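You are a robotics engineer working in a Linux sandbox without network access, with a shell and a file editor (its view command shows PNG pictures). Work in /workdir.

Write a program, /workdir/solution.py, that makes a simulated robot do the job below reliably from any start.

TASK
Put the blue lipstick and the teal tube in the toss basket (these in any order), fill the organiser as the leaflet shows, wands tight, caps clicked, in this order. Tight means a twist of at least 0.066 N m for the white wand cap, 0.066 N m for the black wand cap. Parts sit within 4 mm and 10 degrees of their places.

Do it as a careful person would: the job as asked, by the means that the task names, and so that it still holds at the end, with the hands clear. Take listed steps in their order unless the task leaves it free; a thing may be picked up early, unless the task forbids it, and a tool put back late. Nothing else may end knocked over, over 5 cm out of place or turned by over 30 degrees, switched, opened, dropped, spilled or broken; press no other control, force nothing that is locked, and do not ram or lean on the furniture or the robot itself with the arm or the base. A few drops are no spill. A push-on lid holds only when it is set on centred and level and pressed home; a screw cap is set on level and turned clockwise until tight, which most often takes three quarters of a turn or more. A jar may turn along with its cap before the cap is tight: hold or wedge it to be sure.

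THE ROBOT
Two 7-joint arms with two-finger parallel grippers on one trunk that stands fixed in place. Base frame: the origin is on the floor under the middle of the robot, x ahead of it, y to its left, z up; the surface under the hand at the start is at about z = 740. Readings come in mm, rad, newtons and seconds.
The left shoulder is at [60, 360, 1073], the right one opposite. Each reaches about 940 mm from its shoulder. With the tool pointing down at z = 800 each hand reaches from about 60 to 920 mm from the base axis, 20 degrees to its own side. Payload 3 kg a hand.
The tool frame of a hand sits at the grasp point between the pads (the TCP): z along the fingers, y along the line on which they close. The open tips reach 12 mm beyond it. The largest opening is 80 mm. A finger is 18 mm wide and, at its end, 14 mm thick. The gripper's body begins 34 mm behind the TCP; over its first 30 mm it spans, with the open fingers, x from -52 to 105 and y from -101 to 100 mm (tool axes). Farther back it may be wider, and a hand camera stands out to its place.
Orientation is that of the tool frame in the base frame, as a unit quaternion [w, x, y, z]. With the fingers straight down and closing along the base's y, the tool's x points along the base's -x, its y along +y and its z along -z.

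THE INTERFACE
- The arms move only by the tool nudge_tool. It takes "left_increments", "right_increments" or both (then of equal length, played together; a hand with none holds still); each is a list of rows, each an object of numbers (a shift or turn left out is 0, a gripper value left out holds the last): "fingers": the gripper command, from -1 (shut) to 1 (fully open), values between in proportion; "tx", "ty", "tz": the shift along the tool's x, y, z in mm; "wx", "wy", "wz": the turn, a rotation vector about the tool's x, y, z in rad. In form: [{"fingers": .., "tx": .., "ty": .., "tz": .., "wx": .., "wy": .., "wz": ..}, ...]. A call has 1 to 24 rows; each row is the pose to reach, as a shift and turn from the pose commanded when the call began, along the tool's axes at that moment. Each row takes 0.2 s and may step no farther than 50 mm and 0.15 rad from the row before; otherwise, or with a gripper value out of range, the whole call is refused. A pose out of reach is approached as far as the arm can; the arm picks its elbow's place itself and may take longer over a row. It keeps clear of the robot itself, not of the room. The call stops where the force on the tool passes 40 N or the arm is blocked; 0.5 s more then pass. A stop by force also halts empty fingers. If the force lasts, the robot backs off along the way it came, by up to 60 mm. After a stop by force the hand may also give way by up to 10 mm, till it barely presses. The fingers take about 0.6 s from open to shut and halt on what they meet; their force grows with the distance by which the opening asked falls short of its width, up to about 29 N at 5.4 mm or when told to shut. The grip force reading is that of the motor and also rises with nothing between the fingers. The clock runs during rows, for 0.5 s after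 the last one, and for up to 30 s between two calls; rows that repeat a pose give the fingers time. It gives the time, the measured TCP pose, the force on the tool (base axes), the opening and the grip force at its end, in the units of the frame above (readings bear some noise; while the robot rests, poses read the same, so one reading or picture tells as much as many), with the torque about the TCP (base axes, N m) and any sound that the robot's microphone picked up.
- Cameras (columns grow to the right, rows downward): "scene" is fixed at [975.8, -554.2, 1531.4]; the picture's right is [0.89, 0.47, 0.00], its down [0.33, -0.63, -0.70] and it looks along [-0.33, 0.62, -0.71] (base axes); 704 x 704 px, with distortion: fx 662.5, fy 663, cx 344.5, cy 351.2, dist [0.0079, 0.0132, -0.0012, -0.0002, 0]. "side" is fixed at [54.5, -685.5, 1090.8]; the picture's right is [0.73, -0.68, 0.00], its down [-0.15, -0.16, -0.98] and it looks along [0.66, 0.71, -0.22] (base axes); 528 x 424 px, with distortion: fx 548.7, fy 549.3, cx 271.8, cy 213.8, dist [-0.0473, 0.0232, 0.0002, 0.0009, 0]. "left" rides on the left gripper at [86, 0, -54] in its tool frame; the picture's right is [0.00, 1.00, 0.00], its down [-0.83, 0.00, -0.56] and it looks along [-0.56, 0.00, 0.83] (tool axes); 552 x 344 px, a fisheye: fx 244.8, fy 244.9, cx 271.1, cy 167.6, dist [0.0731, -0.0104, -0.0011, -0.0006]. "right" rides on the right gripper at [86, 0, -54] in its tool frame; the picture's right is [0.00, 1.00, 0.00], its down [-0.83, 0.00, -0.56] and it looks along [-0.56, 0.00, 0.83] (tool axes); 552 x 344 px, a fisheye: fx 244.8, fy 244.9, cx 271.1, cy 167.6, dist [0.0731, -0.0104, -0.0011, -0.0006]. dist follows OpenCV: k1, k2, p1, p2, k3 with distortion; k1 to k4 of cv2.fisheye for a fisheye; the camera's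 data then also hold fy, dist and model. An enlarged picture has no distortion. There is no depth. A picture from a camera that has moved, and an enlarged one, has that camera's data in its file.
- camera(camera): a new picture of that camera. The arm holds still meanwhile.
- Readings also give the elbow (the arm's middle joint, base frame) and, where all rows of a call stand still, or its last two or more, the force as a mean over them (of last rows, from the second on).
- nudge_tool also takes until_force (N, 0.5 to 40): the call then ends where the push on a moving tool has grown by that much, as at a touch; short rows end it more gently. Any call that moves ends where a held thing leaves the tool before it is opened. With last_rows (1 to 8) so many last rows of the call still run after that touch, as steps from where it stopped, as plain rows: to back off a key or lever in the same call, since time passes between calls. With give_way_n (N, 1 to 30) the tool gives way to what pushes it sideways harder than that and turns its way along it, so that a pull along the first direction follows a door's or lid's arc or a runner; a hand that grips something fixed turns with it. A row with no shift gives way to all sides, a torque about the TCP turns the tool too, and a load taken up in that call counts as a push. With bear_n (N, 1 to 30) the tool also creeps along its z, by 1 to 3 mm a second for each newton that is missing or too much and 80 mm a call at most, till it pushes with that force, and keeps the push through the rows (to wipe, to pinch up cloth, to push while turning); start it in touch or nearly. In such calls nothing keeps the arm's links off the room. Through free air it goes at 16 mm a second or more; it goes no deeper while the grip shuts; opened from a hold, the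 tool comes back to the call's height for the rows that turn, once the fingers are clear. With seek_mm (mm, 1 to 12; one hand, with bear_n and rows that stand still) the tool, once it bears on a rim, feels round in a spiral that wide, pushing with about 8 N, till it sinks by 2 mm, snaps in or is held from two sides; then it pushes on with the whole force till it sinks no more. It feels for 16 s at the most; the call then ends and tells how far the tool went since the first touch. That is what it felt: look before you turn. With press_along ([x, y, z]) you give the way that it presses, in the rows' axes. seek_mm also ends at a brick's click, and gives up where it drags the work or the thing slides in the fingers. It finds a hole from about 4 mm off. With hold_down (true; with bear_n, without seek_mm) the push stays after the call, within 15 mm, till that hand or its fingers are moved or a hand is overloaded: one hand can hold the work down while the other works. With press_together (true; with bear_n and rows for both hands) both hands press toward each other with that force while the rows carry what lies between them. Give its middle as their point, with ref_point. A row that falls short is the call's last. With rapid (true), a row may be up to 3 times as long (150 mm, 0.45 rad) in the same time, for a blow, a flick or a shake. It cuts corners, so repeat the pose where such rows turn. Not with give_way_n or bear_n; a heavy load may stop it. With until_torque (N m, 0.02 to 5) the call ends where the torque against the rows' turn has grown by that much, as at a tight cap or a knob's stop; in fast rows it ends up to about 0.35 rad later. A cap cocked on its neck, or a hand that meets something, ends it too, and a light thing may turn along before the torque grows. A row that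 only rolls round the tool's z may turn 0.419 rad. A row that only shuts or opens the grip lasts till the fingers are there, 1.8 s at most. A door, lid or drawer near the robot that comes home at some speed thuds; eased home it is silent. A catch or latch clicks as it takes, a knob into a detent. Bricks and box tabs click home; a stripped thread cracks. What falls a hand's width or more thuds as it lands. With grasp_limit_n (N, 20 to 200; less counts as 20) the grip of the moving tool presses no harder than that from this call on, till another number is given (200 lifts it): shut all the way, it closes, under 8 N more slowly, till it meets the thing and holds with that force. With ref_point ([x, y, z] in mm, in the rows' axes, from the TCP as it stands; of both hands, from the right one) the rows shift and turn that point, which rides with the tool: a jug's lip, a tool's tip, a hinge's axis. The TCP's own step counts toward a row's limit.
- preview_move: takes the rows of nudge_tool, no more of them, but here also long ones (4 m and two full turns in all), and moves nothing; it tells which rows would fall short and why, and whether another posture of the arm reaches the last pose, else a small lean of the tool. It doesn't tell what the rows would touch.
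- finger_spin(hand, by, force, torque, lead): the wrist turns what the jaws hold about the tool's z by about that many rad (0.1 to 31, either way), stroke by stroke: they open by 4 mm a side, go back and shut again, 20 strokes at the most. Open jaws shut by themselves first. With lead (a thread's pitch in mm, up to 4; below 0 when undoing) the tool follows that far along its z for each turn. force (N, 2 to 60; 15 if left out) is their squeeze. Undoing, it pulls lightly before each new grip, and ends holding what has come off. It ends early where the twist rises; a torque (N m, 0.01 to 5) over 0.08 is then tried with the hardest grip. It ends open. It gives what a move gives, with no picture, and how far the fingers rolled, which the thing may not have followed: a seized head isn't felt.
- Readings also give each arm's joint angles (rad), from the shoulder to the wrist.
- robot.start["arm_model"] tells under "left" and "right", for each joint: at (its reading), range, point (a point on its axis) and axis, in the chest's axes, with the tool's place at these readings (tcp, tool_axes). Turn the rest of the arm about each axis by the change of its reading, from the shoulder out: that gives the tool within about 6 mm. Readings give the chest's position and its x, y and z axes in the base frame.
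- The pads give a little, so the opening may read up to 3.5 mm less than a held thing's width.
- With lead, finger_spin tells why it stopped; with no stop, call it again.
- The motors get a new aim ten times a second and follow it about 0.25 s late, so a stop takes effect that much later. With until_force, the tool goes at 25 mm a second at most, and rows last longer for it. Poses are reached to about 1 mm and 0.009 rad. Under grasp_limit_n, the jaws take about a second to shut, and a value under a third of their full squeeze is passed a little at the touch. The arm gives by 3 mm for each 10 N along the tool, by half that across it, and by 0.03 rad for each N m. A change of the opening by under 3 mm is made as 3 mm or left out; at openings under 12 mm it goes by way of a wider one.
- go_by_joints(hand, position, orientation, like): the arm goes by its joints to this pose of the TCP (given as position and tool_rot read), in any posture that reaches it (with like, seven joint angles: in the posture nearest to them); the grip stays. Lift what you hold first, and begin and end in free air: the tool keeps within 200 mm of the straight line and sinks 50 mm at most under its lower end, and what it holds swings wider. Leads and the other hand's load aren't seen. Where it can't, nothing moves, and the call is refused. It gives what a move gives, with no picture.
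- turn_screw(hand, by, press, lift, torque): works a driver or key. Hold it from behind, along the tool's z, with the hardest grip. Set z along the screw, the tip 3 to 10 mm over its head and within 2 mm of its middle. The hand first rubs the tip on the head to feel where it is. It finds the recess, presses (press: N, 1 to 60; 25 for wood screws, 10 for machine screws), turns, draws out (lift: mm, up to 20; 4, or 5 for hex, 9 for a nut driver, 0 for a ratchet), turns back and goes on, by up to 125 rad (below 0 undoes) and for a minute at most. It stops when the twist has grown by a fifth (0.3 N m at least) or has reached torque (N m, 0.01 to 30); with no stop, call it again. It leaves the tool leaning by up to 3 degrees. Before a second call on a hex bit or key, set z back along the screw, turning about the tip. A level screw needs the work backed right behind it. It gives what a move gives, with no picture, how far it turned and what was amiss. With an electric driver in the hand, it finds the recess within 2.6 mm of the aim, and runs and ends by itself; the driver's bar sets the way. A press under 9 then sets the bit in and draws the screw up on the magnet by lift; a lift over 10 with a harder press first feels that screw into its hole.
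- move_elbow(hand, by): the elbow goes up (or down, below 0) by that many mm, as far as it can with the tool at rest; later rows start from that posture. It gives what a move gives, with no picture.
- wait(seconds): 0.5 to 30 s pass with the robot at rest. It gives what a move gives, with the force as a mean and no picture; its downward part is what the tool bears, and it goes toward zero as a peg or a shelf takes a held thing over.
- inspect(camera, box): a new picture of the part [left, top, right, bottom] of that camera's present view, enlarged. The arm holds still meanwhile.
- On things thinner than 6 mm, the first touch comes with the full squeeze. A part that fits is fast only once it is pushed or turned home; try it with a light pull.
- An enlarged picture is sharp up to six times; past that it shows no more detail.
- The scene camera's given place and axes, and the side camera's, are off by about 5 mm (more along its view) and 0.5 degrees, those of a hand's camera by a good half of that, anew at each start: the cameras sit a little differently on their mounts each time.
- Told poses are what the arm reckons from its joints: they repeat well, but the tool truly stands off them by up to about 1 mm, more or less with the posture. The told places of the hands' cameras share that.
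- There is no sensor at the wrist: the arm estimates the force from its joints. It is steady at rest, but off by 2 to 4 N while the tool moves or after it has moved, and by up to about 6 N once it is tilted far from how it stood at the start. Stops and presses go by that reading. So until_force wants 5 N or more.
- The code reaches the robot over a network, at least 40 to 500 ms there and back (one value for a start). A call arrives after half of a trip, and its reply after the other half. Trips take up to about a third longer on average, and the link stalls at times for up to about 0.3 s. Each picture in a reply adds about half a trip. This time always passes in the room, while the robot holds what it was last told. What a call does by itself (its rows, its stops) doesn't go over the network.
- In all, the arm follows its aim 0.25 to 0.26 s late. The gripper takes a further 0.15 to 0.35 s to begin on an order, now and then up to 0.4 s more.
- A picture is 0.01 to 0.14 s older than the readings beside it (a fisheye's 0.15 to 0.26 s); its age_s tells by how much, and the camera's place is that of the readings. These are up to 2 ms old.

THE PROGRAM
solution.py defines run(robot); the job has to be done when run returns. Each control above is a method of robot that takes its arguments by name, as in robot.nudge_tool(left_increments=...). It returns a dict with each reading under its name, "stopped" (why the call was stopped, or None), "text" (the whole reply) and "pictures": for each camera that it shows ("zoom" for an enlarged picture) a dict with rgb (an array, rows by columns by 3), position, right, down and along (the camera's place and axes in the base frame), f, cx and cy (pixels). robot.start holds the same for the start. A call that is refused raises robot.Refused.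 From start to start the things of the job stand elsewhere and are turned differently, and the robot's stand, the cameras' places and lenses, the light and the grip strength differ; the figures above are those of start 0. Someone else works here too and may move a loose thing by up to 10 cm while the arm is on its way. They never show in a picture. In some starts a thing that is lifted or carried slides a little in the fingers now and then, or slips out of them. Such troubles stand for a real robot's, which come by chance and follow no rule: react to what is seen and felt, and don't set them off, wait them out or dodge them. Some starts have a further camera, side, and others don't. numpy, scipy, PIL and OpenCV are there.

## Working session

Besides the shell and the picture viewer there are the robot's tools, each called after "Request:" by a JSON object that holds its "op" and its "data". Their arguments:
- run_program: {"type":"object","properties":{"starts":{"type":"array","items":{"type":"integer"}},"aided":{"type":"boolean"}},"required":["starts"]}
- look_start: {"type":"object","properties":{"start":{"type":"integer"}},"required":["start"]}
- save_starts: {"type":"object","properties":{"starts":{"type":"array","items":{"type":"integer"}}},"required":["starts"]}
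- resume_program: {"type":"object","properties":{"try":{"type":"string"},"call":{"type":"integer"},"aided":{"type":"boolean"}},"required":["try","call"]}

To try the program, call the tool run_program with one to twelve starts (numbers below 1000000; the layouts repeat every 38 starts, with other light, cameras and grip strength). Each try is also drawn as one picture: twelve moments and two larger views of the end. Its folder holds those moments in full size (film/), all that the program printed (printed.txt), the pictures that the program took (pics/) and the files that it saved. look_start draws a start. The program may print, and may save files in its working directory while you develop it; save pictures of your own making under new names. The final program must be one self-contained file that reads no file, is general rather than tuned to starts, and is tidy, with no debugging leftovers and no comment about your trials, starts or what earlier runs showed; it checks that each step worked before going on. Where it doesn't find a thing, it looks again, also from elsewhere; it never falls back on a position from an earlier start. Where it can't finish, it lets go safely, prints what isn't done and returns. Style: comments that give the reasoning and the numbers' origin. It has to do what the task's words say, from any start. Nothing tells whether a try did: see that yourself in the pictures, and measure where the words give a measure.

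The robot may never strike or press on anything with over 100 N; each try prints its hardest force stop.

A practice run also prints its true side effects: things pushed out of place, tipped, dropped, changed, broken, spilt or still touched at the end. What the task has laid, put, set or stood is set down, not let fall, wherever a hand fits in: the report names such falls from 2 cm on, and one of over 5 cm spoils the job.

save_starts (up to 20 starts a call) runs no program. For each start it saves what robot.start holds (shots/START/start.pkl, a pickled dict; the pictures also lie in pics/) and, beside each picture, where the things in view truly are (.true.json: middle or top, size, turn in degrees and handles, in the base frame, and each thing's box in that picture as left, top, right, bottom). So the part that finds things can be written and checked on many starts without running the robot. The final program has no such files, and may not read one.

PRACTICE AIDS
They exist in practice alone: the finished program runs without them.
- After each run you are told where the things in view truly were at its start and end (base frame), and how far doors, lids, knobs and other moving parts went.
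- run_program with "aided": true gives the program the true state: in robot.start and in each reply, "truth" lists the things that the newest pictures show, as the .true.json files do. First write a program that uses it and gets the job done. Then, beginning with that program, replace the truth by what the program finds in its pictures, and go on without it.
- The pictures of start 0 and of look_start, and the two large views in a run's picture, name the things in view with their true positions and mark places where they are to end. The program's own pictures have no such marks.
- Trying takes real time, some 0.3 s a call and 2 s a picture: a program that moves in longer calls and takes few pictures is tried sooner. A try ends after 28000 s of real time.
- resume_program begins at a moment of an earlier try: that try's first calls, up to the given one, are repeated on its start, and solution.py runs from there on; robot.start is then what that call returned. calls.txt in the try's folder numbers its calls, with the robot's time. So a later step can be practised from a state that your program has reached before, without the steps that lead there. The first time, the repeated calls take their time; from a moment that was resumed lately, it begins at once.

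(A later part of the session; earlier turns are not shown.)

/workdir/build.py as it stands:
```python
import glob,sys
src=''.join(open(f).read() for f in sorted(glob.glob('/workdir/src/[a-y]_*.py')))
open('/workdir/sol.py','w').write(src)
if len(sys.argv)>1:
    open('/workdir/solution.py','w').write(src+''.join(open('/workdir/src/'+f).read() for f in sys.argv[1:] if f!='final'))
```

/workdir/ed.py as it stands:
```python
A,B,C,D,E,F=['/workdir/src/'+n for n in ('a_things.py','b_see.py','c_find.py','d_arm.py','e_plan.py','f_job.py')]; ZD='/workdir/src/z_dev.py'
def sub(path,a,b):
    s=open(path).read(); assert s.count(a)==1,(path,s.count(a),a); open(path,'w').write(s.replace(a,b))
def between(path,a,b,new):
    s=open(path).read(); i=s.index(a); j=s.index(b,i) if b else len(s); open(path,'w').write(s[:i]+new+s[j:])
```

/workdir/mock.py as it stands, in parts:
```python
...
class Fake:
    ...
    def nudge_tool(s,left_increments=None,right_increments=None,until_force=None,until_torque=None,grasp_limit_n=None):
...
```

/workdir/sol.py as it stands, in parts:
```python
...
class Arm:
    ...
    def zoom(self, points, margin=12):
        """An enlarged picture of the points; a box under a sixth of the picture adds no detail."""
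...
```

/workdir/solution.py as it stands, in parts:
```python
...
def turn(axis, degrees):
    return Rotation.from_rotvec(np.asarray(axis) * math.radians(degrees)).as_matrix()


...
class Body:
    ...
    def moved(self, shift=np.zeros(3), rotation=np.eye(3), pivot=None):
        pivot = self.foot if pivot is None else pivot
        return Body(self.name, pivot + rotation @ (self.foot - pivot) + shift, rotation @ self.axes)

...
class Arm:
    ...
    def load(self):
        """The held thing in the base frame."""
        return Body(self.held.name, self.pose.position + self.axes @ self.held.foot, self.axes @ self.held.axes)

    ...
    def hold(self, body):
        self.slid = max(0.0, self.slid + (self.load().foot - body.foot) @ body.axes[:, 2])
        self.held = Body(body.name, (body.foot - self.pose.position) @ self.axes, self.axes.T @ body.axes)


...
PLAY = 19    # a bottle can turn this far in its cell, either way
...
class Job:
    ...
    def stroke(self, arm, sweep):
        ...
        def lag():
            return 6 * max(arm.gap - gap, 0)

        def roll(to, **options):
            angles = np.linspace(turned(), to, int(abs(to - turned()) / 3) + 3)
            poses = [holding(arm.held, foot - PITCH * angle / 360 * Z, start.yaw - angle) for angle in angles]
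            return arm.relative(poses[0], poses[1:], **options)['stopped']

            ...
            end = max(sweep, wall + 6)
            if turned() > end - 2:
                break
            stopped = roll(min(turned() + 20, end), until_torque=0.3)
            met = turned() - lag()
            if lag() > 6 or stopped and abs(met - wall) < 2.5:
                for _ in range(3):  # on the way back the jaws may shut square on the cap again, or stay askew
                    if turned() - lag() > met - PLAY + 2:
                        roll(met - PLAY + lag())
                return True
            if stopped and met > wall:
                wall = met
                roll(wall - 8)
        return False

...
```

```bash
cd /workdir; cat > p17.py <<'E'
from ed import *
sub(F,"""                        roll(met - PLAY + lag())
                return True
""","""                        roll(met - PLAY + lag())
                arm.hold(arm.load().moved(rotation=turn(Z, lag())))
                return True
""")
E
python p17.py; python build.py final; export OMP_NUM_THREADS=1; timeout 400 python mock.py 21 2>&1 | tail -2; sed -n '/def stroke/,/def tighten/p' solution.py; md5sum solution.py; tail -5 solution.py; grep -h "not seen where" runs/0[23]*/printed.txt | sort | uniq -c | sort -rn | head
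```

```text
21 15/15 763 calls 64s  [] extra [] [] []
    def stroke(self, arm, sweep):
        """Turns the held cap clockwise by up to `sweep`, and tells whether it came tight: then the
        bottle turns along until its cell stops it, and is turned back square afterwards.
        The twist read is off by up to 0.2 N m, so 0.3 is asked for, twice at the same angle. At
        about 0.4 the square cap pries the jaws apart instead, a mm for every 6 degrees that it lags."""
        start, foot, gap, wall = arm.pose, arm.load().foot, arm.gap, -math.inf

        def turned():
            return start.yaw - arm.pose.yaw

        def lag():
            return 6 * max(arm.gap - gap, 0)

        def roll(to, **options):
            angles = np.linspace(turned(), to, int(abs(to - turned()) / 3) + 3)
            poses = [holding(arm.held, foot - PITCH * angle / 360 * Z, start.yaw - angle) for angle in angles]
            return arm.relative(poses[0], poses[1:], **options)['stopped']

        arm.slide(-0.7 * Z, 1)  # a light push, so that the thread takes
        for _ in range(30):
            end = max(sweep, wall + 6)
            if turned() > end - 2:
                break
            stopped = roll(min(turned() + 20, end), until_torque=0.3)
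            met = turned() - lag()
            if lag() > 6 or stopped and abs(met - wall) < 2.5:
                for _ in range(3):  # on the way back the jaws may shut square on the cap again, or stay askew
                    if turned() - lag() > met - PLAY + 2:
                        roll(met - PLAY + lag())
                arm.hold(arm.load().moved(rotation=turn(Z, lag())))
                return True
            if stopped and met > wall:
                wall = met
                roll(wall - 8)
        return False

    def tighten(self, name):
20874466054bba18ffd71b4268dae2e9  solution.py
        job.work()
    finally:
        job.withdraw()
        missing = [name for name in ORDER if name not in job.done]
        print(f"Not done: {', '.join(missing)}." if missing else 'All is in its place.')
      8 Looking again: the organiser is not seen where it was.
      6 Looking again: the purple lip cream is not seen where it was.
      6 Looking again: the gold lipstick is not seen where it was.
      2 Looking again: the teal tube is not seen where it was.
      1 Looking again: the white wand cap is not seen where it was.
      1 Looking again: the black wand cap is not seen where it was.
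      1 Looking again: the basket is not seen where it was.
```

Request:
{"op": "run_program", "data": {"starts": [211,212,213,214,215,216]}}

```text
start 211: the program ran to its end; ended at 1613 s after 794 calls; force stops 0; side effects: none; picture: runs/037_start211/film.png
truly, at the start (base frame, mm): blue lipstick middle [700.0, 274.0, 770.0], turned -25.0 degrees; toss basket top [537.0, -177.0, 742.0], turned -49.0 degrees; teal tube middle [731.0, 413.0, 781.0], turned -101.0 degrees; marble organiser middle [646.0, 109.0, 755.0], turned -90.0 degrees; gold satin lipstick middle [509.0, 272.0, 774.0], turned 115.0 degrees; black satin lipstick middle [791.0, 172.0, 774.0], turned -96.0 degrees; red satin lipstick middle [655.0, 391.0, 774.0], turned -102.0 degrees; green satin lipstick middle [688.0, 339.0, 778.0], turned -72.0 degrees; pink lip cream middle [541.0, 168.0, 773.0], turned -22.0 degrees; orange lip cream middle [503.0, 47.0, 789.0], turned -91.0 degrees; purple lip cream middle [778.0, -44.0, 773.0], turned 59.0 degrees; brown lip cream middle [606.0, -15.0, 789.0], turned -98.0 degrees; gold lipstick cap middle [497.0, 447.0, 762.0], turned -22.0 degrees; black lipstick cap middle [558.0, 86.0, 762.0], turned -100.0 degrees; red lipstick cap middle [654.0, 270.0, 762.0], turned 117.0 degrees; white wand cap middle [746.0, 72.0, 795.0], turned -76.0 degrees
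truly, at the end (base frame, mm): blue lipstick middle [519.0, -158.0, 772.0], turned -170.0 degrees; toss basket top [537.0, -177.0, 742.0], turned -49.0 degrees; teal tube middle [553.0, -194.0, 783.0], turned -90.0 degrees; marble organiser middle [646.0, 109.0, 755.0], turned -90.0 degrees; gold satin lipstick middle [625.0, 170.0, 784.0], turned -59.0 degrees; black satin lipstick middle [627.0, 129.0, 784.0], turned -60.0 degrees; red satin lipstick middle [627.0, 89.0, 784.0], turned 24.0 degrees; green satin lipstick middle [625.0, 49.0, 788.0], turned 9.0 degrees; pink lip cream middle [672.0, 169.0, 783.0], turned 1.0 degrees; orange lip cream middle [672.0, 129.0, 799.0], turned -90.0 degrees; purple lip cream middle [672.0, 88.0, 783.0], turned 180.0 degrees; brown lip cream middle [673.0, 49.0, 799.0], turned -90.0 degrees; gold lipstick cap middle [625.0, 170.0, 804.0], turned 67.0 degrees; black lipstick cap middle [627.0, 129.0, 804.0], turned -108.0 degrees; red lipstick cap middle [627.0, 89.0, 804.0], turned 179.0 degrees; white wand cap middle [672.0, 169.0, 805.0], turned 91.0 degrees
All is in its place.

start 212: the program ran to its end; ended at 1411 s after 813 calls; force stops 0; side effects: none; picture: runs/037_start212/film.png
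truly, at the start (base frame, mm): blue lipstick middle [729.0, 337.0, 770.0], turned 125.0 degrees; toss basket top [694.0, -283.0, 742.0], turned 26.0 degrees; teal tube middle [675.0, 251.0, 781.0], turned -101.0 degrees; marble organiser middle [622.0, 5.0, 755.0], turned -40.0 degrees; gold satin lipstick middle [726.0, 173.0, 774.0], turned 122.0 degrees; black satin lipstick middle [554.0, 161.0, 774.0], turned -87.0 degrees; red satin lipstick middle [874.0, 116.0, 774.0], turned 58.0 degrees; green satin lipstick middle [832.0, 172.0, 778.0], turned -88.0 degrees; pink lip cream middle [658.0, -177.0, 773.0], turned 32.0 degrees; orange lip cream middle [694.0, -133.0, 789.0], turned -83.0 degrees; purple lip cream middle [837.0, 49.0, 773.0], turned 98.0 degrees; brown lip cream middle [766.0, -109.0, 789.0], turned -114.0 degrees; gold lipstick cap middle [886.0, -15.0, 762.0], turned 164.0 degrees; black lipstick cap middle [764.0, 84.0, 762.0], turned 160.0 degrees; red lipstick cap middle [547.0, 215.0, 762.0], turned 25.0 degrees; white wand cap middle [812.0, -164.0, 795.0], turned -90.0 degrees
truly, at the end (base frame, mm): blue lipstick middle [717.0, -273.0, 772.0], turned -160.0 degrees; toss basket top [694.0, -283.0, 742.0], turned 25.0 degrees; teal tube middle [671.0, -290.0, 783.0], turned -52.0 degrees; marble organiser middle [622.0, 5.0, 755.0], turned -40.0 degrees; gold satin lipstick middle [563.0, 28.0, 784.0], turned 100.0 degrees; black satin lipstick middle [593.0, 3.0, 784.0], turned -172.0 degrees; red satin lipstick middle [624.0, -23.0, 784.0], turned 135.0 degrees; green satin lipstick middle [655.0, -48.0, 788.0], turned -55.0 degrees; pink lip cream middle [593.0, 63.0, 783.0], turned -40.0 degrees; orange lip cream middle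 [624.0, 37.0, 799.0], turned 49.0 degrees; purple lip cream middle [654.0, 12.0, 783.0], turned 149.0 degrees; brown lip cream middle [684.0, -13.0, 799.0], turned -40.0 degrees; gold lipstick cap middle [563.0, 28.0, 804.0], turned -100.0 degrees; black lipstick cap middle [593.0, 3.0, 804.0], turned 169.0 degrees; red lipstick cap middle [624.0, -23.0, 804.0], turned -42.0 degrees; white wand cap middle [593.0, 63.0, 805.0], turned 141.0 degrees
All is in its place.

start 213: the program ran to its end; ended at 1589 s after 725 calls; force stops 0; side effects: none; picture: runs/037_start213/film.png
truly, at the start (base frame, mm): blue lipstick middle [716.0, 335.0, 770.0], turned 114.0 degrees; toss basket top [643.0, -229.0, 742.0], turned -1.0 degrees; teal tube middle [835.0, 242.0, 781.0], turned -86.0 degrees; marble organiser middle [543.0, 197.0, 755.0], turned -167.0 degrees; gold satin lipstick middle [702.0, 198.0, 774.0], turned 107.0 degrees; black satin lipstick middle [740.0, 68.0, 774.0], turned 45.0 degrees; red satin lipstick middle [679.0, 105.0, 774.0], turned 103.0 degrees; green satin lipstick middle [635.0, 451.0, 778.0], turned 33.0 degrees; pink lip cream middle [512.0, 38.0, 773.0], turned -55.0 degrees; orange lip cream middle [620.0, -90.0, 789.0], turned -90.0 degrees; purple lip cream middle [533.0, -150.0, 773.0], turned -106.0 degrees; brown lip cream middle [808.0, -72.0, 789.0], turned -58.0 degrees; gold lipstick cap middle [724.0, 23.0, 762.0], turned -44.0 degrees; black lipstick cap middle [827.0, 80.0, 762.0], turned -170.0 degrees; red lipstick cap middle [665.0, 378.0, 762.0], turned -138.0 degrees; white wand cap middle [752.0, -53.0, 795.0], turned -86.0 degrees
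truly, at the end (base frame, mm): blue lipstick middle [667.0, -229.0, 772.0], turned 177.0 degrees; toss basket top [643.0, -229.0, 742.0], turned -1.0 degrees; teal tube middle [618.0, -228.0, 783.0], turned -125.0 degrees; marble organiser middle [543.0, 197.0, 755.0], turned -167.0 degrees; gold satin lipstick middle [597.0, 230.0, 784.0], turned 128.0 degrees; black satin lipstick middle [557.0, 220.0, 784.0], turned 27.0 degrees; red satin lipstick middle [518.0, 212.0, 784.0], turned 106.0 degrees; green satin lipstick middle [480.0, 203.0, 788.0], turned 55.0 degrees; pink lip cream middle [607.0, 184.0, 783.0], turned -77.0 degrees; orange lip cream middle [568.0, 175.0, 799.0], turned -77.0 degrees; purple lip cream middle [529.0, 167.0, 783.0], turned -76.0 degrees; brown lip cream middle [491.0, 158.0, 799.0], turned 13.0 degrees; gold lipstick cap middle [597.0, 230.0, 804.0], turned -84.0 degrees; black lipstick cap middle [557.0, 220.0, 804.0], turned 99.0 degrees; red lipstick cap middle [518.0, 212.0, 804.0], turned -130.0 degrees; white wand cap middle [607.0, 184.0, 805.0], turned 13.0 degrees
All is in its place.

start 214: the program ran to its end; ended at 1686 s after 915 calls; force stops 0; side effects: none; picture: runs/037_start214/film.png
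truly, at the start (base frame, mm): blue lipstick middle [694.0, 103.0, 770.0], turned -2.0 degrees; toss basket top [659.0, -176.0, 742.0], turned 98.0 degrees; teal tube middle [809.0, 238.0, 781.0], turned -61.0 degrees; marble organiser middle [662.0, -31.0, 755.0], turned -174.0 degrees; gold satin lipstick middle [563.0, 254.0, 774.0], turned 164.0 degrees; black satin lipstick middle [843.0, -40.0, 774.0], turned -172.0 degrees; red satin lipstick middle [815.0, 85.0, 774.0], turned 128.0 degrees; green satin lipstick middle [866.0, 111.0, 778.0], turned 42.0 degrees; pink lip cream middle [560.0, -163.0, 773.0], turned -155.0 degrees; orange lip cream middle [737.0, -126.0, 789.0], turned -72.0 degrees; purple lip cream middle [665.0, 149.0, 773.0], turned -151.0 degrees; brown lip cream middle [835.0, -87.0, 789.0], turned -88.0 degrees; gold lipstick cap middle [563.0, 140.0, 762.0], turned 122.0 degrees; black lipstick cap middle [639.0, 375.0, 762.0], turned -29.0 degrees; red lipstick cap middle [694.0, 254.0, 762.0], turned 84.0 degrees; white wand cap middle [813.0, -179.0, 795.0], turned -95.0 degrees
truly, at the end (base frame, mm): blue lipstick middle [656.0, -152.0, 772.0], turned 16.0 degrees; toss basket top [659.0, -176.0, 742.0], turned 98.0 degrees; teal tube middle [661.0, -199.0, 783.0], turned 4.0 degrees; marble organiser middle [662.0, -31.0, 755.0], turned -174.0 degrees; gold satin lipstick middle [721.0, -5.0, 784.0], turned 175.0 degrees; black satin lipstick middle [680.0, -9.0, 784.0], turned 104.0 degrees; red satin lipstick middle [640.0, -13.0, 784.0], turned 57.0 degrees; green satin lipstick middle [601.0, -18.0, 788.0], turned -15.0 degrees; pink lip cream middle [724.0, -50.0, 783.0], turned -85.0 degrees; orange lip cream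 middle [685.0, -54.0, 799.0], turned 6.0 degrees; purple lip cream middle [645.0, -58.0, 783.0], turned 6.0 degrees; brown lip cream middle [606.0, -62.0, 799.0], turned 6.0 degrees; gold lipstick cap middle [721.0, -5.0, 804.0], turned 160.0 degrees; black lipstick cap middle [680.0, -9.0, 804.0], turned -103.0 degrees; red lipstick cap middle [640.0, -13.0, 804.0], turned 15.0 degrees; white wand cap middle [724.0, -50.0, 805.0], turned 4.0 degrees
Looking again: the gold cap stays 24 mm above its place.
All is in its place.

start 215: the program ran to its end; ended at 1373 s after 755 calls; force stops 0; side effects: none; picture: runs/037_start215/film.png
truly, at the start (base frame, mm): blue lipstick middle [538.0, 94.0, 770.0], turned -180.0 degrees; toss basket top [658.0, -265.0, 742.0], turned -90.0 degrees; teal tube middle [716.0, 361.0, 781.0], turned -56.0 degrees; marble organiser middle [661.0, 18.0, 755.0], turned -2.0 degrees; gold satin lipstick middle [633.0, 288.0, 774.0], turned 151.0 degrees; black satin lipstick middle [773.0, 301.0, 774.0], turned -128.0 degrees; red satin lipstick middle [545.0, 273.0, 774.0], turned -108.0 degrees; green satin lipstick middle [501.0, 370.0, 778.0], turned -44.0 degrees; pink lip cream middle [568.0, -113.0, 773.0], turned 171.0 degrees; orange lip cream middle [623.0, -97.0, 789.0], turned -68.0 degrees; purple lip cream middle [615.0, 140.0, 773.0], turned -7.0 degrees; brown lip cream middle [676.0, -82.0, 789.0], turned -56.0 degrees; gold lipstick cap middle [764.0, 172.0, 762.0], turned -141.0 degrees; black lipstick cap middle [809.0, -36.0, 762.0], turned -170.0 degrees; red lipstick cap middle [706.0, 166.0, 762.0], turned 177.0 degrees; white wand cap middle [799.0, -132.0, 795.0], turned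 -97.0 degrees
truly, at the end (base frame, mm): blue lipstick middle [659.0, -241.0, 772.0], turned 178.0 degrees; toss basket top [658.0, -265.0, 742.0], turned -90.0 degrees; teal tube middle [658.0, -289.0, 783.0], turned -132.0 degrees; marble organiser middle [661.0, 18.0, 755.0], turned -2.0 degrees; gold satin lipstick middle [600.0, 0.0, 784.0], turned 83.0 degrees; black satin lipstick middle [639.0, -2.0, 784.0], turned -112.0 degrees; red satin lipstick middle [679.0, -2.0, 784.0], turned -164.0 degrees; green satin lipstick middle [721.0, -3.0, 788.0], turned -60.0 degrees; pink lip cream middle [601.0, 46.0, 783.0], turned -92.0 degrees; orange lip cream middle [642.0, 45.0, 799.0], turned -2.0 degrees; purple lip cream middle [682.0, 43.0, 783.0], turned -92.0 degrees; brown lip cream middle [722.0, 42.0, 799.0], turned -2.0 degrees; gold lipstick cap middle [600.0, 0.0, 804.0], turned 159.0 degrees; black lipstick cap middle [639.0, -2.0, 804.0], turned -92.0 degrees; red lipstick cap middle [679.0, -2.0, 804.0], turned 149.0 degrees; white wand cap middle [601.0, 46.0, 805.0], turned -2.0 degrees
All is in its place.

start 216: the program ran to its end; ended at 1456 s after 751 calls; force stops 0; side effects: none; picture: runs/037_start216/film.png
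truly, at the start (base frame, mm): blue lipstick middle [725.0, 215.0, 770.0], turned 120.0 degrees; toss basket top [525.0, -229.0, 742.0], turned -170.0 degrees; teal tube middle [760.0, 283.0, 781.0], turned -68.0 degrees; marble organiser middle [506.0, 2.0, 755.0], turned -127.0 degrees; gold satin lipstick middle [426.0, 371.0, 774.0], turned 110.0 degrees; black satin lipstick middle [538.0, 363.0, 774.0], turned -180.0 degrees; red satin lipstick middle [574.0, 235.0, 774.0], turned -122.0 degrees; green satin lipstick middle [617.0, 135.0, 778.0], turned -59.0 degrees; pink lip cream middle [660.0, 143.0, 773.0], turned 179.0 degrees; orange lip cream middle [633.0, 0.0, 789.0], turned -74.0 degrees; purple lip cream middle [765.0, 68.0, 773.0], turned 0.0 degrees; brown lip cream middle [632.0, -144.0, 789.0], turned -74.0 degrees; gold lipstick cap middle [667.0, 49.0, 762.0], turned -158.0 degrees; black lipstick cap middle [675.0, -20.0, 762.0], turned -4.0 degrees; red lipstick cap middle [527.0, 211.0, 762.0], turned 154.0 degrees; white wand cap middle [699.0, -96.0, 795.0], turned -96.0 degrees
truly, at the end (base frame, mm): blue lipstick middle [550.0, -225.0, 772.0], turned -172.0 degrees; toss basket top [525.0, -229.0, 742.0], turned -170.0 degrees; teal tube middle [501.0, -233.0, 783.0], turned -127.0 degrees; marble organiser middle [506.0, 2.0, 755.0], turned -127.0 degrees; gold satin lipstick middle [526.0, 62.0, 784.0], turned 103.0 degrees; black satin lipstick middle [501.0, 30.0, 784.0], turned -117.0 degrees; red satin lipstick middle [478.0, 0.0, 784.0], turned -147.0 degrees; green satin lipstick middle [454.0, -33.0, 788.0], turned 22.0 degrees; pink lip cream middle [564.0, 34.0, 783.0], turned -37.0 degrees; orange lip cream middle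 [539.0, 2.0, 799.0], turned -127.0 degrees; purple lip cream middle [515.0, -30.0, 783.0], turned 52.0 degrees; brown lip cream middle [491.0, -60.0, 799.0], turned -37.0 degrees; gold lipstick cap middle [526.0, 62.0, 804.0], turned -71.0 degrees; black lipstick cap middle [501.0, 30.0, 804.0], turned -28.0 degrees; red lipstick cap middle [478.0, 0.0, 804.0], turned 130.0 degrees; white wand cap middle [564.0, 34.0, 805.0], turned 53.0 degrees
All is in its place.
```

```bash
cd /workdir; python - <<'E'
import glob,json,numpy as np,math
d='runs/037_start212/'
calls=[l.split() for l in open(d+'calls.txt')]
out=[]
for f in sorted(glob.glob(d+'pics/*zoom.json')):
    j=json.load(open(f)); n=int(f.split('/')[-1][:3])
    if 380<n<600: out.append((n,np.round(j['position']).tolist(),round(math.degrees(math.atan2(j['right'][1],j['right'][0]))-90)))
print(list(j.keys()))
for o in out: print(o)
print(' '.join('%s:%s%s'%(c[0],c[1],c[3][0]) for c in calls[440:540]))
E
```

```text
['position', 'right', 'down', 'along', 'f', 'cx', 'cy', 'age_s']
(386, [752.0, -69.0, 1008.0], -221)
(390, [751.0, -69.0, 923.0], -220)
(404, [752.0, -68.0, 929.0], -220)
(407, [743.0, -281.0, 912.0], 60)
(412, [810.0, -251.0, 918.0], 88)
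(420, [659.0, 8.0, 998.0], -220)
(423, [658.0, 8.0, 960.0], -220)
(437, [657.0, 8.0, 934.0], -220)
(441, [659.0, 9.0, 932.0], -220)
(460, [528.0, 120.0, 932.0], -40)
(466, [661.0, 11.0, 930.0], -218)
(485, [525.0, 117.0, 932.0], -38)
(490, [662.0, 11.0, 930.0], -218)
(510, [525.0, 116.0, 930.0], -37)
(515, [663.0, 12.0, 928.0], -217)
(531, [659.0, 8.0, 930.0], -221)
(534, [743.0, -325.0, 911.0], 60)
(538, [723.0, -208.0, 910.0], 0)
(547, [730.0, -50.0, 991.0], -220)
(551, [722.0, -46.0, 954.0], -221)
(565, [724.0, -46.0, 926.0], -220)
(569, [722.0, -44.0, 932.0], -221)
(587, [591.0, 68.0, 933.0], -40)
(593, [721.0, -43.0, 931.0], -220)
441:814.7i 442:815.8n 443:817.4n 444:819.1n 445:820.2w 446:821.0n 447:823.9n 448:826.1n 449:828.2n 450:830.4n 451:832.6n 452:835.9n 453:838.1n 454:840.2n 455:842.4n 456:844.3n 457:845.5n 458:846.5w 459:847.6w 460:847.6i 461:849.2n 462:854.6n 463:856.4n 464:857.4w 465:857.5i 466:858.6n 467:860.3n 468:862.1n 469:863.1w 470:863.9n 471:866.4n 472:867.8n 473:869.3n 474:870.8n 475:873.0n 476:874.3n 477:875.7n 478:876.7w 479:877.8w 480:878.0i 481:882.3n 482:883.4w 483:883.4i 484:885.3n 485:888.6n 486:889.7w 487:889.8i 488:890.7n 489:892.5n 490:894.0n 491:895.1w 492:896.9n 493:902.2n 494:903.0n 495:904.0w 496:904.1i 497:908.0n 498:909.0w 499:910.1w 500:910.2i 501:913.0n 502:914.2n 503:915.1n 504:916.1n 505:917.0n 506:918.0n 507:919.0n 508:923.0n 509:924.7n 510:926.2n 511:927.2w 512:928.3w 513:928.3i 514:930.1n 515:931.0n 516:932.1w 517:932.2i 518:933.4n 519:935.2n 520:936.9n 521:938.0w 522:938.7n 523:940.9n 524:943.0n 525:945.6n 526:947.7n 527:949.9n 528:952.4n 529:954.6n 530:956.7n 531:958.9n 532:960.3n 533:961.6n 534:962.7w 535:962.7i 536:964.4n 537:969.8n 538:971.5n 539:972.6w 540:972.6i
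```

```bash
cd /workdir; python - <<'E'
import glob,cv2,numpy as np
fs=sorted(glob.glob('/workdir/runs/037_start212/pics/*zoom.png'))
n=lambda f:int(f.split('/')[-1][:3])
sel=[f for f in fs if n(f) in (515,531)]+[f for f in fs if n(f)>715][:22]
ims=[]
for f in sel:
    im=cv2.resize(cv2.imread(f),(300,300)); cv2.putText(im,str(n(f)),(5,20),0,0.7,(0,255,255),2); ims.append(im)
while len(ims)%6: ims.append(np.zeros((300,300,3),np.uint8))
cv2.imwrite('/workdir/v/a.png',np.vstack([np.hstack(ims[i:i+6]) for i in range(0,len(ims),6)]))
print([n(f) for f in fs if n(f)>593])
E
```

```text
[612, 617, 636, 640, 644, 652, 656, 668, 671, 676, 684, 687, 701, 704, 708, 716, 719, 732, 735, 740, 748, 751, 763, 767, 772, 780, 783, 798, 802, 806, 814, 819, 834, 837, 842, 850, 853, 868]
```

View /workdir/v/a.png

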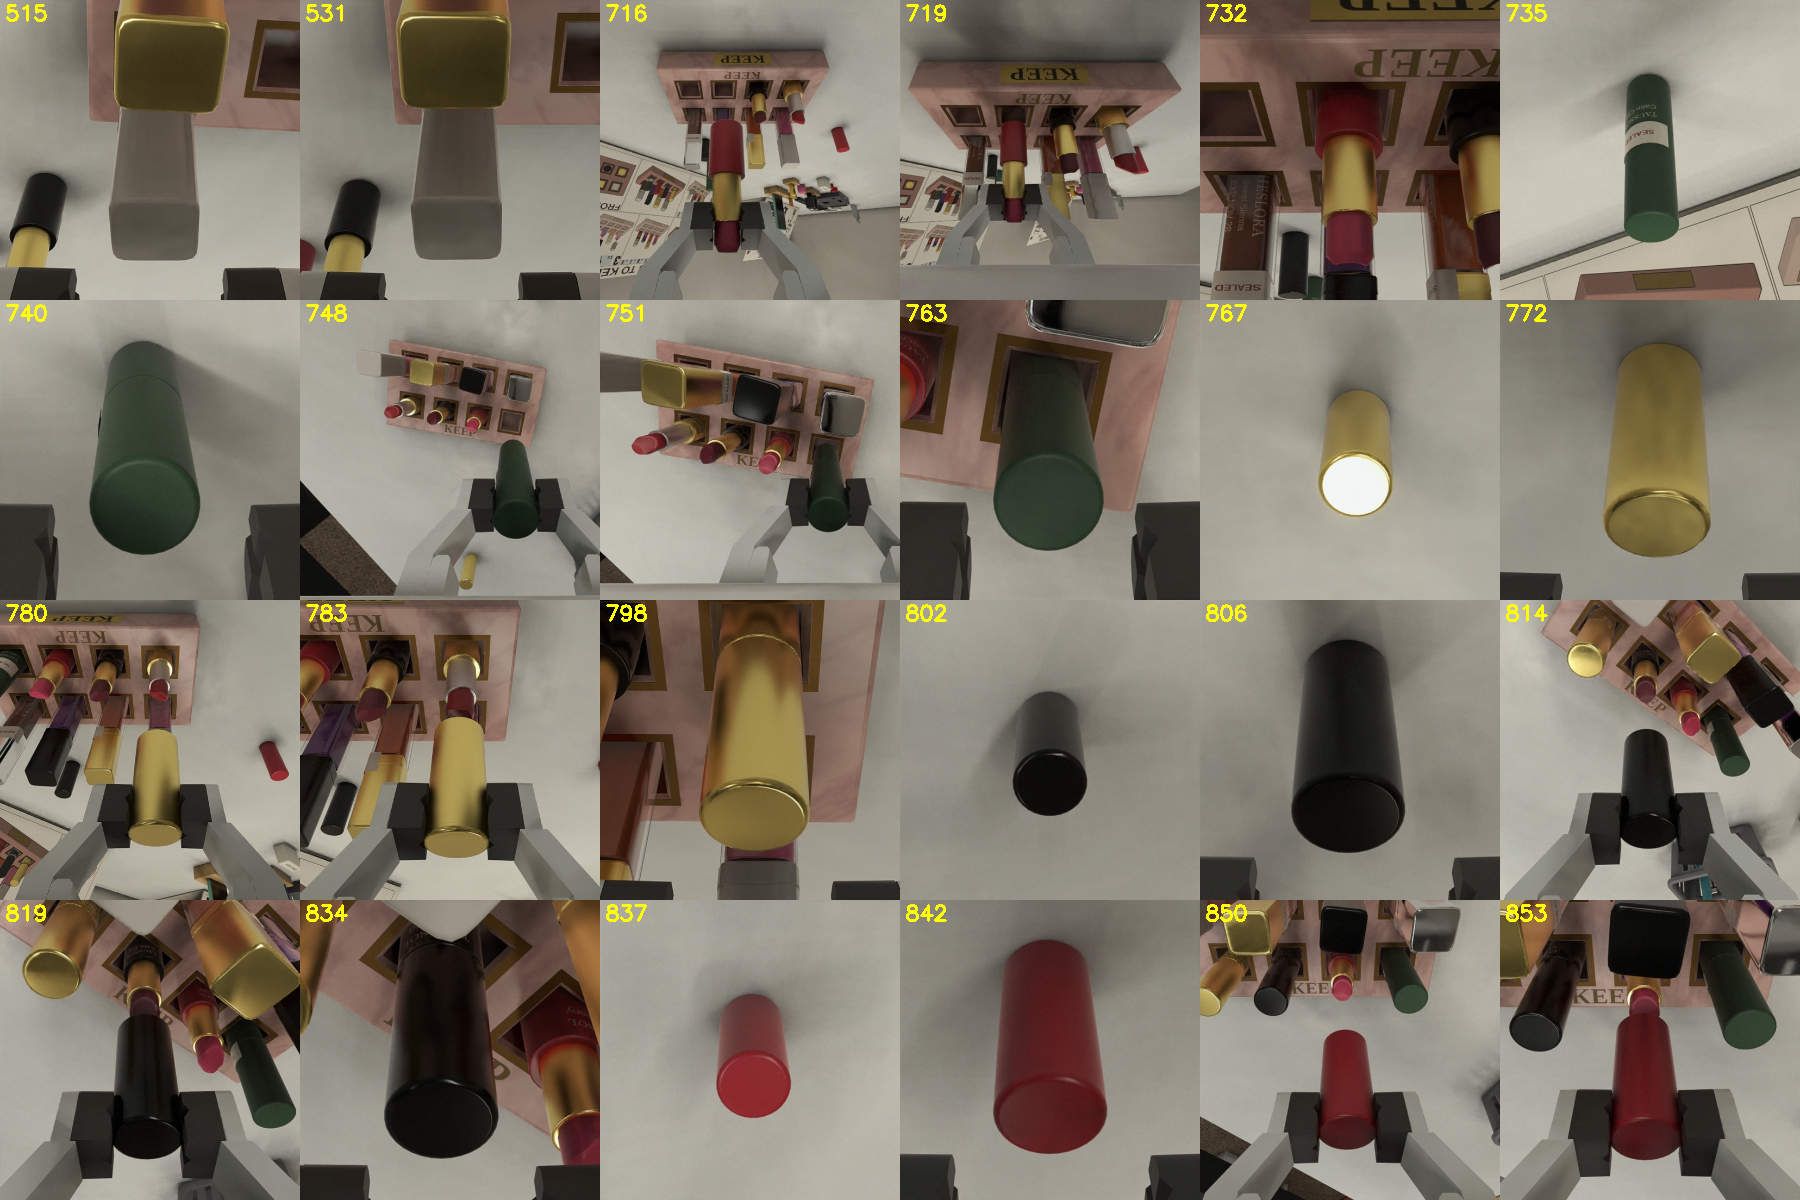

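```bash
cd /workdir; python - <<'E'
import glob,json,numpy as np,math,cv2
d='runs/037_start212/'
calls=[l.split() for l in open(d+'calls.txt')]
ims=[]
for f in sorted(glob.glob(d+'pics/*zoom.json')):
    j=json.load(open(f)); n=int(f.split('/')[-1][:3])
    if 560<n<660:
        print(n,np.round(j['position']).tolist(),round(math.degrees(math.atan2(j['right'][1],j['right'][0]))-90))
        if n<640: ims.append(cv2.resize(cv2.imread(f[:-4]+'png'),(400,400)))
while len(ims)%4: ims.append(np.zeros((400,400,3),np.uint8))
cv2.imwrite('/workdir/v/a.png',np.vstack([np.hstack(ims[i:i+4]) for i in range(0,len(ims),4)]))
print(' '.join('%s:%s%s'%(c[0],c[1],c[3][0]) for c in calls[510:600]))
print([c[0] for c in calls if c[3]=='inspect'][-50:])
E
```

```text
565 [724.0, -46.0, 926.0] -220
569 [722.0, -44.0, 932.0] -221
587 [591.0, 68.0, 933.0] -40
593 [721.0, -43.0, 931.0] -220
612 [591.0, 68.0, 931.0] -40
617 [722.0, -43.0, 928.0] -220
636 [592.0, -46.0, 931.0] 43
640 [682.0, 246.0, 944.0] -60
644 [754.0, 227.0, 913.0] -117
652 [611.0, 69.0, 999.0] -140
656 [611.0, 68.0, 912.0] -140
511:927.2w 512:928.3w 513:928.3i 514:930.1n 515:931.0n 516:932.1w 517:932.2i 518:933.4n 519:935.2n 520:936.9n 521:938.0w 522:938.7n 523:940.9n 524:943.0n 525:945.6n 526:947.7n 527:949.9n 528:952.4n 529:954.6n 530:956.7n 531:958.9n 532:960.3n 533:961.6n 534:962.7w 535:962.7i 536:964.4n 537:969.8n 538:971.5n 539:972.6w 540:972.6i 541:973.9n 542:975.6n 543:977.4n 544:978.4w 545:979.2n 546:982.2n 547:984.4n 548:987.3n 549:989.5n 550:991.6n 551:994.1n 552:996.3n 553:999.2n 554:1001.4n 555:1002.9n 556:1004.3n 557:1005.4w 558:1006.4w 559:1006.5i 560:1008.1n 561:1013.5n 562:1015.2n 563:1016.3w 564:1016.3i 565:1017.6n 566:1019.4n 567:1021.3n 568:1022.3w 569:1023.1n 570:1026.0n 571:1028.6n 572:1031.2n 573:1033.7n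 574:1036.3n 575:1038.7n 576:1040.0n 577:1041.8n 578:1043.9n 579:1045.3n 580:1046.6n 581:1047.7w 582:1047.7i 583:1053.7n 584:1057.6n 585:1058.7w 586:1058.8i 587:1061.6n 588:1064.9n 589:1066.0w 590:1066.1i 591:1067.0n 592:1069.2n 593:1070.9n 594:1072.0w 595:1073.1n 596:1076.1n 597:1077.2w 598:1077.2i 599:1082.7n 600:1083.8w
['441', '460', '465', '480', '483', '487', '496', '500', '513', '517', '535', '540', '559', '564', '582', '586', '590', '598', '601', '613', '616', '621', '629', '632', '645', '648', '652', '660', '663', '675', '678', '683', '691', '694', '706', '710', '714', '722', '725', '740', '744', '748', '756', '760', '775', '778', '783', '791', '794', '809']
```

View /workdir/v/a.png

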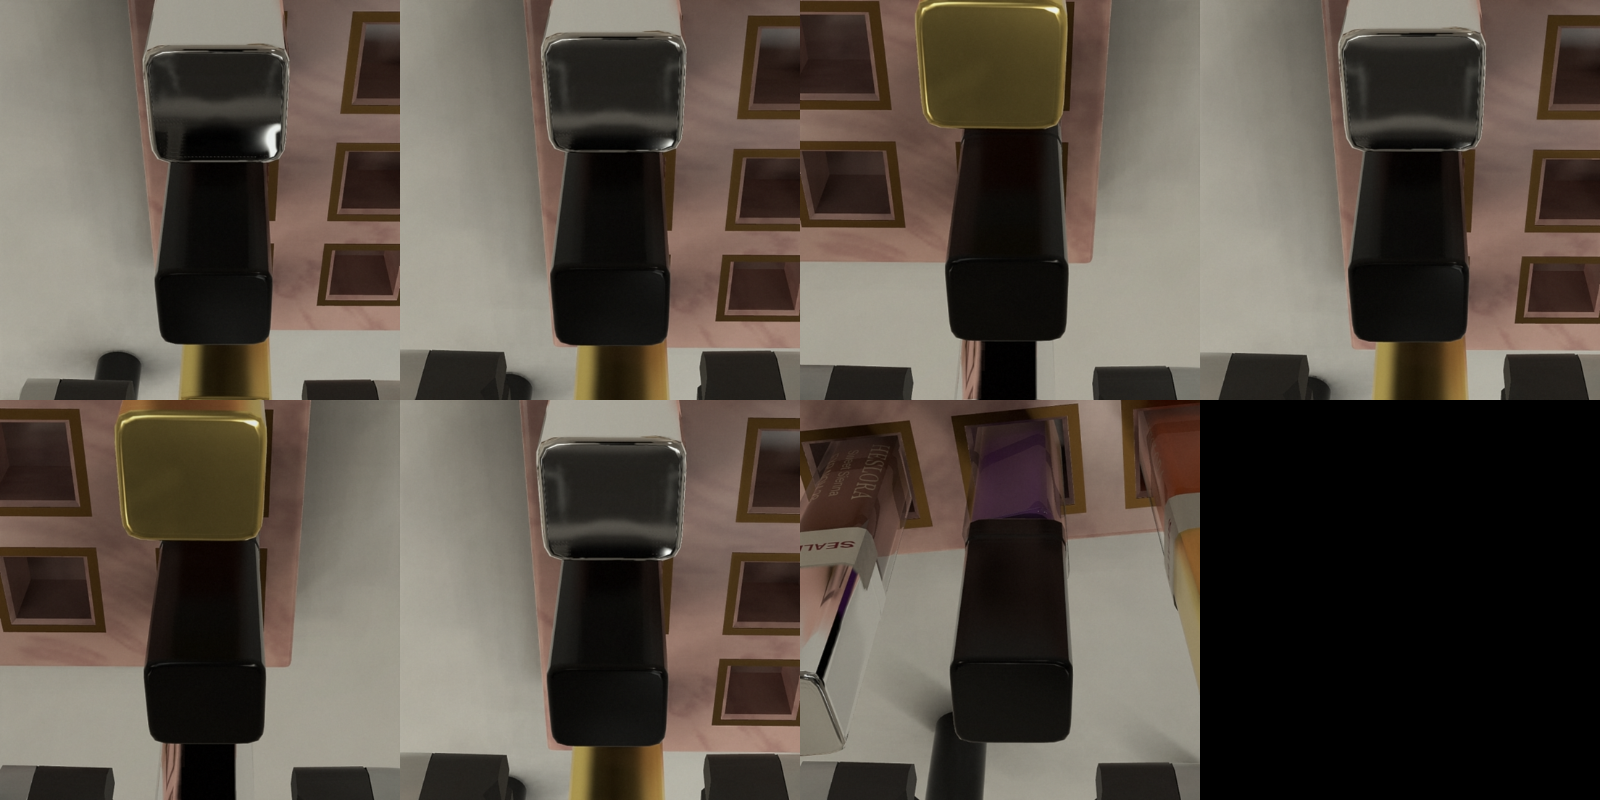

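```bash
cd /workdir; cat >> t57.py <<'E'
print(sorted((r[5],r[6]) for r in rows))
for r in rows:
    if not 525<r[5]<565: print(r)
E
python t57.py | tail -25 | cut -c1-1500
```

```text
105
white bottle [-4.  -2.4 -2.  -1.  -1.   4.6 14. ] hand-bottle [-24.  -16.4  -2.   -1.    0.    0.4   1. ] cap-bottle [-3.  -1.4  0.   0.   1.   2.   4. ]
black bottle [-5.  -2.  -2.  -1.  -1.   4.6 14. ] hand-bottle [-21.   -18.45  -2.    -1.    -1.     0.     3.  ] cap-bottle [-9.   -7.75 -2.75  3.5   9.75 14.75 16.  ]
('022_start29', 'white', 14.0, -2.0, 4.0, 551, 6, 5.0, '0', 399)
('023_start0', 'white', 14.0, -4.0, 0.0, 550, 7, 6.0, '0', 417)
('023_start16', 'black', -5.0, -6.0, nan, 555, 4, 15.0, '0', 504)
('026_start14', 'black', 9.0, -5.0, nan, 556, 7, 11.0, '0', 642)
('027_start94', 'black', 14.0, -7.0, nan, 540, 4, 3.0, '0', 450)
('028_start99', 'white', 10.0, -6.0, 0.0, 552, 4, 11.0, '0', 415)
('031_start114', 'black', 14.0, -5.0, nan, 550, 7, 6.0, '0', 603)
('036_start207', 'black', -1.0, -18.0, nan, 566, 7, 21.0, '0', 509)
('036_start209', 'white', -1.0, -18.0, 1.0, 567, 7, 22.0, '0', 358)
('036_start209', 'black', 1.0, -17.0, nan, 572, 7, 22.0, '0', 514)
('036_start210', 'white', -1.0, -25.0, 0.0, 565, 5, 118.0, '0', 363)
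('036_start210', 'black', -1.0, -20.0, nan, 560, 4, 21.0, '0', 481)
[(526, 4), (536, 4), (538, 7), (539, 4), (539, 7), (540, 4), (540, 4), (540, 4), (540, 4), (540, 4), (540, 4), (540, 4), (540, 7), (541, 4), (541, 4), (541, 4), (541, 4), (541, 4), (541, 4), (542, 4), (542, 4), (542, 4), (542, 4), (542, 4), (542, 4), (542, 4), (542, 4), (542, 7), (543, 4), (543, 4), (543, 4), (543, 4), (543, 7), (544, 4), (544, 4), (544, 4), (544, 4), (544, 4), (544, 4), (544, 4), (544, 4), (544, 4), (544, 4), (544, 6), (544, 6), (544, 7), (544, 7), (544, 7), (545, 4), (545, 4), (545, 4), (545, 4), (545, 4), (545, 4), (545, 4), (545, 4), (545, 4), (545, 6), (545, 6), (545, 7), (545, 7), (545, 7), (545, 7), (545, 7), (546, 4), (546, 4), (546, 4), (546, 4), (546, 6), (546, 6), (546, 7), (546, 7), (546, 7), (546, 7), (547, 4), (547, 4), (547, 6), (547, 7), (548, 4), (548, 4), (548, 7), (549, 4), (549, 4), (550, 4), (550, 4), (550, 7), (550, 7), (550, 7), (551, 4), (551, 4), (551, 4), (551, 5), (551, 6), (551, 7), (552, 4), (552, 7), (553, 5), (554, 5), (555, 4), (556, 7), (560, 4), (565, 5), (566, 7), (567, 7), (572, 7)]
('036_start207', 'black', -1.0, -18.0, nan, 566, 7, 21.0, '0', 509)
('036_start209', 'white', -1.0, -18.0, 1.0, 567, 7, 22.0, '0', 358)
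('036_start209', 'black', 1.0, -17.0, nan, 572, 7, 22.0, '0', 514)
('036_start210', 'white', -1.0, -25.0, 0.0, 565, 5, 118.0, '0', 363)
```

```bash
cd /workdir; cat > solution.py <<'E'
import math, numpy as np
from scipy.spatial.transform import Rotation
def run(robot):
    s=robot.start
    print(s['text'][:1500])
    h='left' if s['left_finger_gap']<22 else 'right'
    def show(tag,r):
        w,*q=r[h+'_tool_rot']; R=Rotation.from_quat([*q,w]).as_matrix()
        T={t['name']:t for t in r.get('truth',[])}
        print(tag,'yaw %.1f'%(math.degrees(math.atan2(R[1,1],R[0,1]))-90),r[h+'_position'],'F',r[h+'_ft_force'],'M',r[h+'_moment'],'gap',r[h+'_finger_gap'],r[h+'_joint angles'],r['stopped'],[(n[:6],T[n]['yaw'],T[n]['centre'][2]) for n in ('purple lip cream','black wand cap','brown lip cream','orange lip cream') if n in T])
    def roll(a,**o):
        n=int(abs(a)/3)+2
        return robot.nudge_tool(**{h+'_increments':[{'wz':math.radians(a)*(i+1)/n,'tz':2.4*a/360*(i+1)/n} for i in range(n)]},**o)
    show('start',s); show('cam',robot.camera(camera=h))
    show('back',roll(-8))
    for k in range(8):
        r=roll(20,until_torque=0.3); show('fwd',r); show('cam',robot.camera(camera=h))
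        if r[h+'_finger_gap']>19.7: break
E
```

```text
(no output)
```

Request:
{"op": "resume_program", "data": {"try": "037_start212", "call": 575, "aided": true}}

```text
start 212: the program crashed; ended at 1039 s after 1 calls; force stops 0; side effects: kept purple/cap is still touched; picture: runs/038_start212/film.png
truly, at the start (base frame, mm): blue lipstick middle [729.0, 337.0, 770.0], turned 125.0 degrees; toss basket top [694.0, -283.0, 742.0], turned 26.0 degrees; teal tube middle [675.0, 251.0, 781.0], turned -101.0 degrees; marble organiser middle [622.0, 5.0, 755.0], turned -40.0 degrees; gold satin lipstick middle [726.0, 173.0, 774.0], turned 122.0 degrees; black satin lipstick middle [554.0, 161.0, 774.0], turned -87.0 degrees; red satin lipstick middle [874.0, 116.0, 774.0], turned 58.0 degrees; green satin lipstick middle [832.0, 172.0, 778.0], turned -88.0 degrees; pink lip cream middle [658.0, -177.0, 773.0], turned 32.0 degrees; orange lip cream middle [694.0, -133.0, 789.0], turned -83.0 degrees; purple lip cream middle [837.0, 49.0, 773.0], turned 98.0 degrees; brown lip cream middle [766.0, -109.0, 789.0], turned -114.0 degrees; gold lipstick cap middle [886.0, -15.0, 762.0], turned 164.0 degrees; black lipstick cap middle [764.0, 84.0, 762.0], turned 160.0 degrees; red lipstick cap middle [547.0, 215.0, 762.0], turned 25.0 degrees; white wand cap middle [812.0, -164.0, 795.0], turned -90.0 degrees
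truly, at the end (base frame, mm): blue lipstick middle [717.0, -273.0, 772.0], turned -160.0 degrees; toss basket top [694.0, -283.0, 742.0], turned 25.0 degrees; teal tube middle [671.0, -290.0, 783.0], turned -52.0 degrees; marble organiser middle [622.0, 5.0, 755.0], turned -40.0 degrees; gold satin lipstick middle [726.0, 173.0, 774.0], turned 122.0 degrees; black satin lipstick middle [554.0, 161.0, 774.0], turned -87.0 degrees; red satin lipstick middle [874.0, 116.0, 774.0], turned 58.0 degrees; green satin lipstick middle [832.0, 172.0, 778.0], turned -88.0 degrees; pink lip cream middle [593.0, 64.0, 783.0], turned -40.0 degrees; orange lip cream middle [624.0, 37.0, 799.0], turned 49.0 degrees; purple lip cream middle [655.0, 12.0, 783.0], turned 130.0 degrees; brown lip cream middle [684.0, -13.0, 799.0], turned -40.0 degrees; gold lipstick cap middle [481.0, -219.0, 762.0], turned -27.0 degrees; black lipstick cap middle [764.0, 84.0, 762.0], turned 160.0 degrees; red lipstick cap middle [547.0, 215.0, 762.0], turned 25.0 degrees; white wand cap middle [593.0, 63.0, 805.0], turned 141.0 degrees
clock: 1038.7
left_position: [329.9, 499.8, 1029.7]
left_tool_rot: [0.0, 0.0, 1.0, 0.003]
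left_ft_force: [0.6, -0.8, 2.6]
left_moment: [0.02, 0.04, 0.05]
left_finger_gap: 24.5
left_grasp_force: 0.1
left_joint angles: [-0.265, -0.773, -0.215, 2.855, -0.176, 1.052, -0.332]
left_elbow: [-102.0, 334.0, 1355.0]
right_position: [654.7, 11.5, 846.5]
right_tool_rot: [-0.002, -0.215, 0.977, -0.001]
right_ft_force: [2.5, 1.6, 2.4]
right_moment: [-0.23, 0.31, 0.04]
right_finger_gap: 18.6
right_grasp_force: 20.6
right_joint angles: [0.737, 0.754, -0.215, 1.562, 0.194, 0.85, 0.017]
right_elbow: [275.9, -188.1, 1248.0]
right joints allow a turn about the tool's z of: [2.269, -4.189]
chest position: [-0.0, 0.2, 1073.0]
chest axes: [[1.0, 0.0, 0.0], [0.0, 1.0, 0.0], [0.0, 0.0, 1.0]]
stopped in row 7 (right hand): the torque grew by the amount asked; the commanded pose is now the measured one
start yaw 24.8 [654.7, 11.5, 846.5] F [2.5, 1.6, 2.4] M [-0.23, 0.31, 0.04] gap 18.6 [0.737, 0.754, -0.215, 1.562, 0.194, 0.85, 0.017] stopped in row 7 (right hand): the torque grew by the amount asked; the commanded pose is now the measured one [('purple', 130.0, 783.0), ('brown ', -40.0, 799.0), ('orange', 49.0, 799.0)]
Traceback (most recent call last):
  File "solution.py", line 14, in run
    show('start',s); show('cam',robot.camera(camera=h))
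                     ~~~~^^^^^^^^^^^^^^^^^^^^^^^^^^^^^^
  File "solution.py", line 8, in show
    w,*q=r[h+'_tool_rot']; R=Rotation.from_quat([*q,w]).as_matrix()
         ~^^^^^^^^^^^^^^^
KeyError: 'right_tool_rot'
```

```bash
cd /workdir; sed -i "s/show('cam',robot.camera(camera=h))/robot.camera(camera=h); show('   wait',robot.wait(seconds=0.5))/g; s/    print(s\['text'\]\[:1500\])//" solution.py; cat solution.py | tail -7
```

```text
        n=int(abs(a)/3)+2
        return robot.nudge_tool(**{h+'_increments':[{'wz':math.radians(a)*(i+1)/n,'tz':2.4*a/360*(i+1)/n} for i in range(n)]},**o)
    show('start',s); robot.camera(camera=h); show('   wait',robot.wait(seconds=0.5))
    show('back',roll(-8))
    for k in range(8):
        r=roll(20,until_torque=0.3); show('fwd',r); robot.camera(camera=h); show('   wait',robot.wait(seconds=0.5))
        if r[h+'_finger_gap']>19.7: break
```

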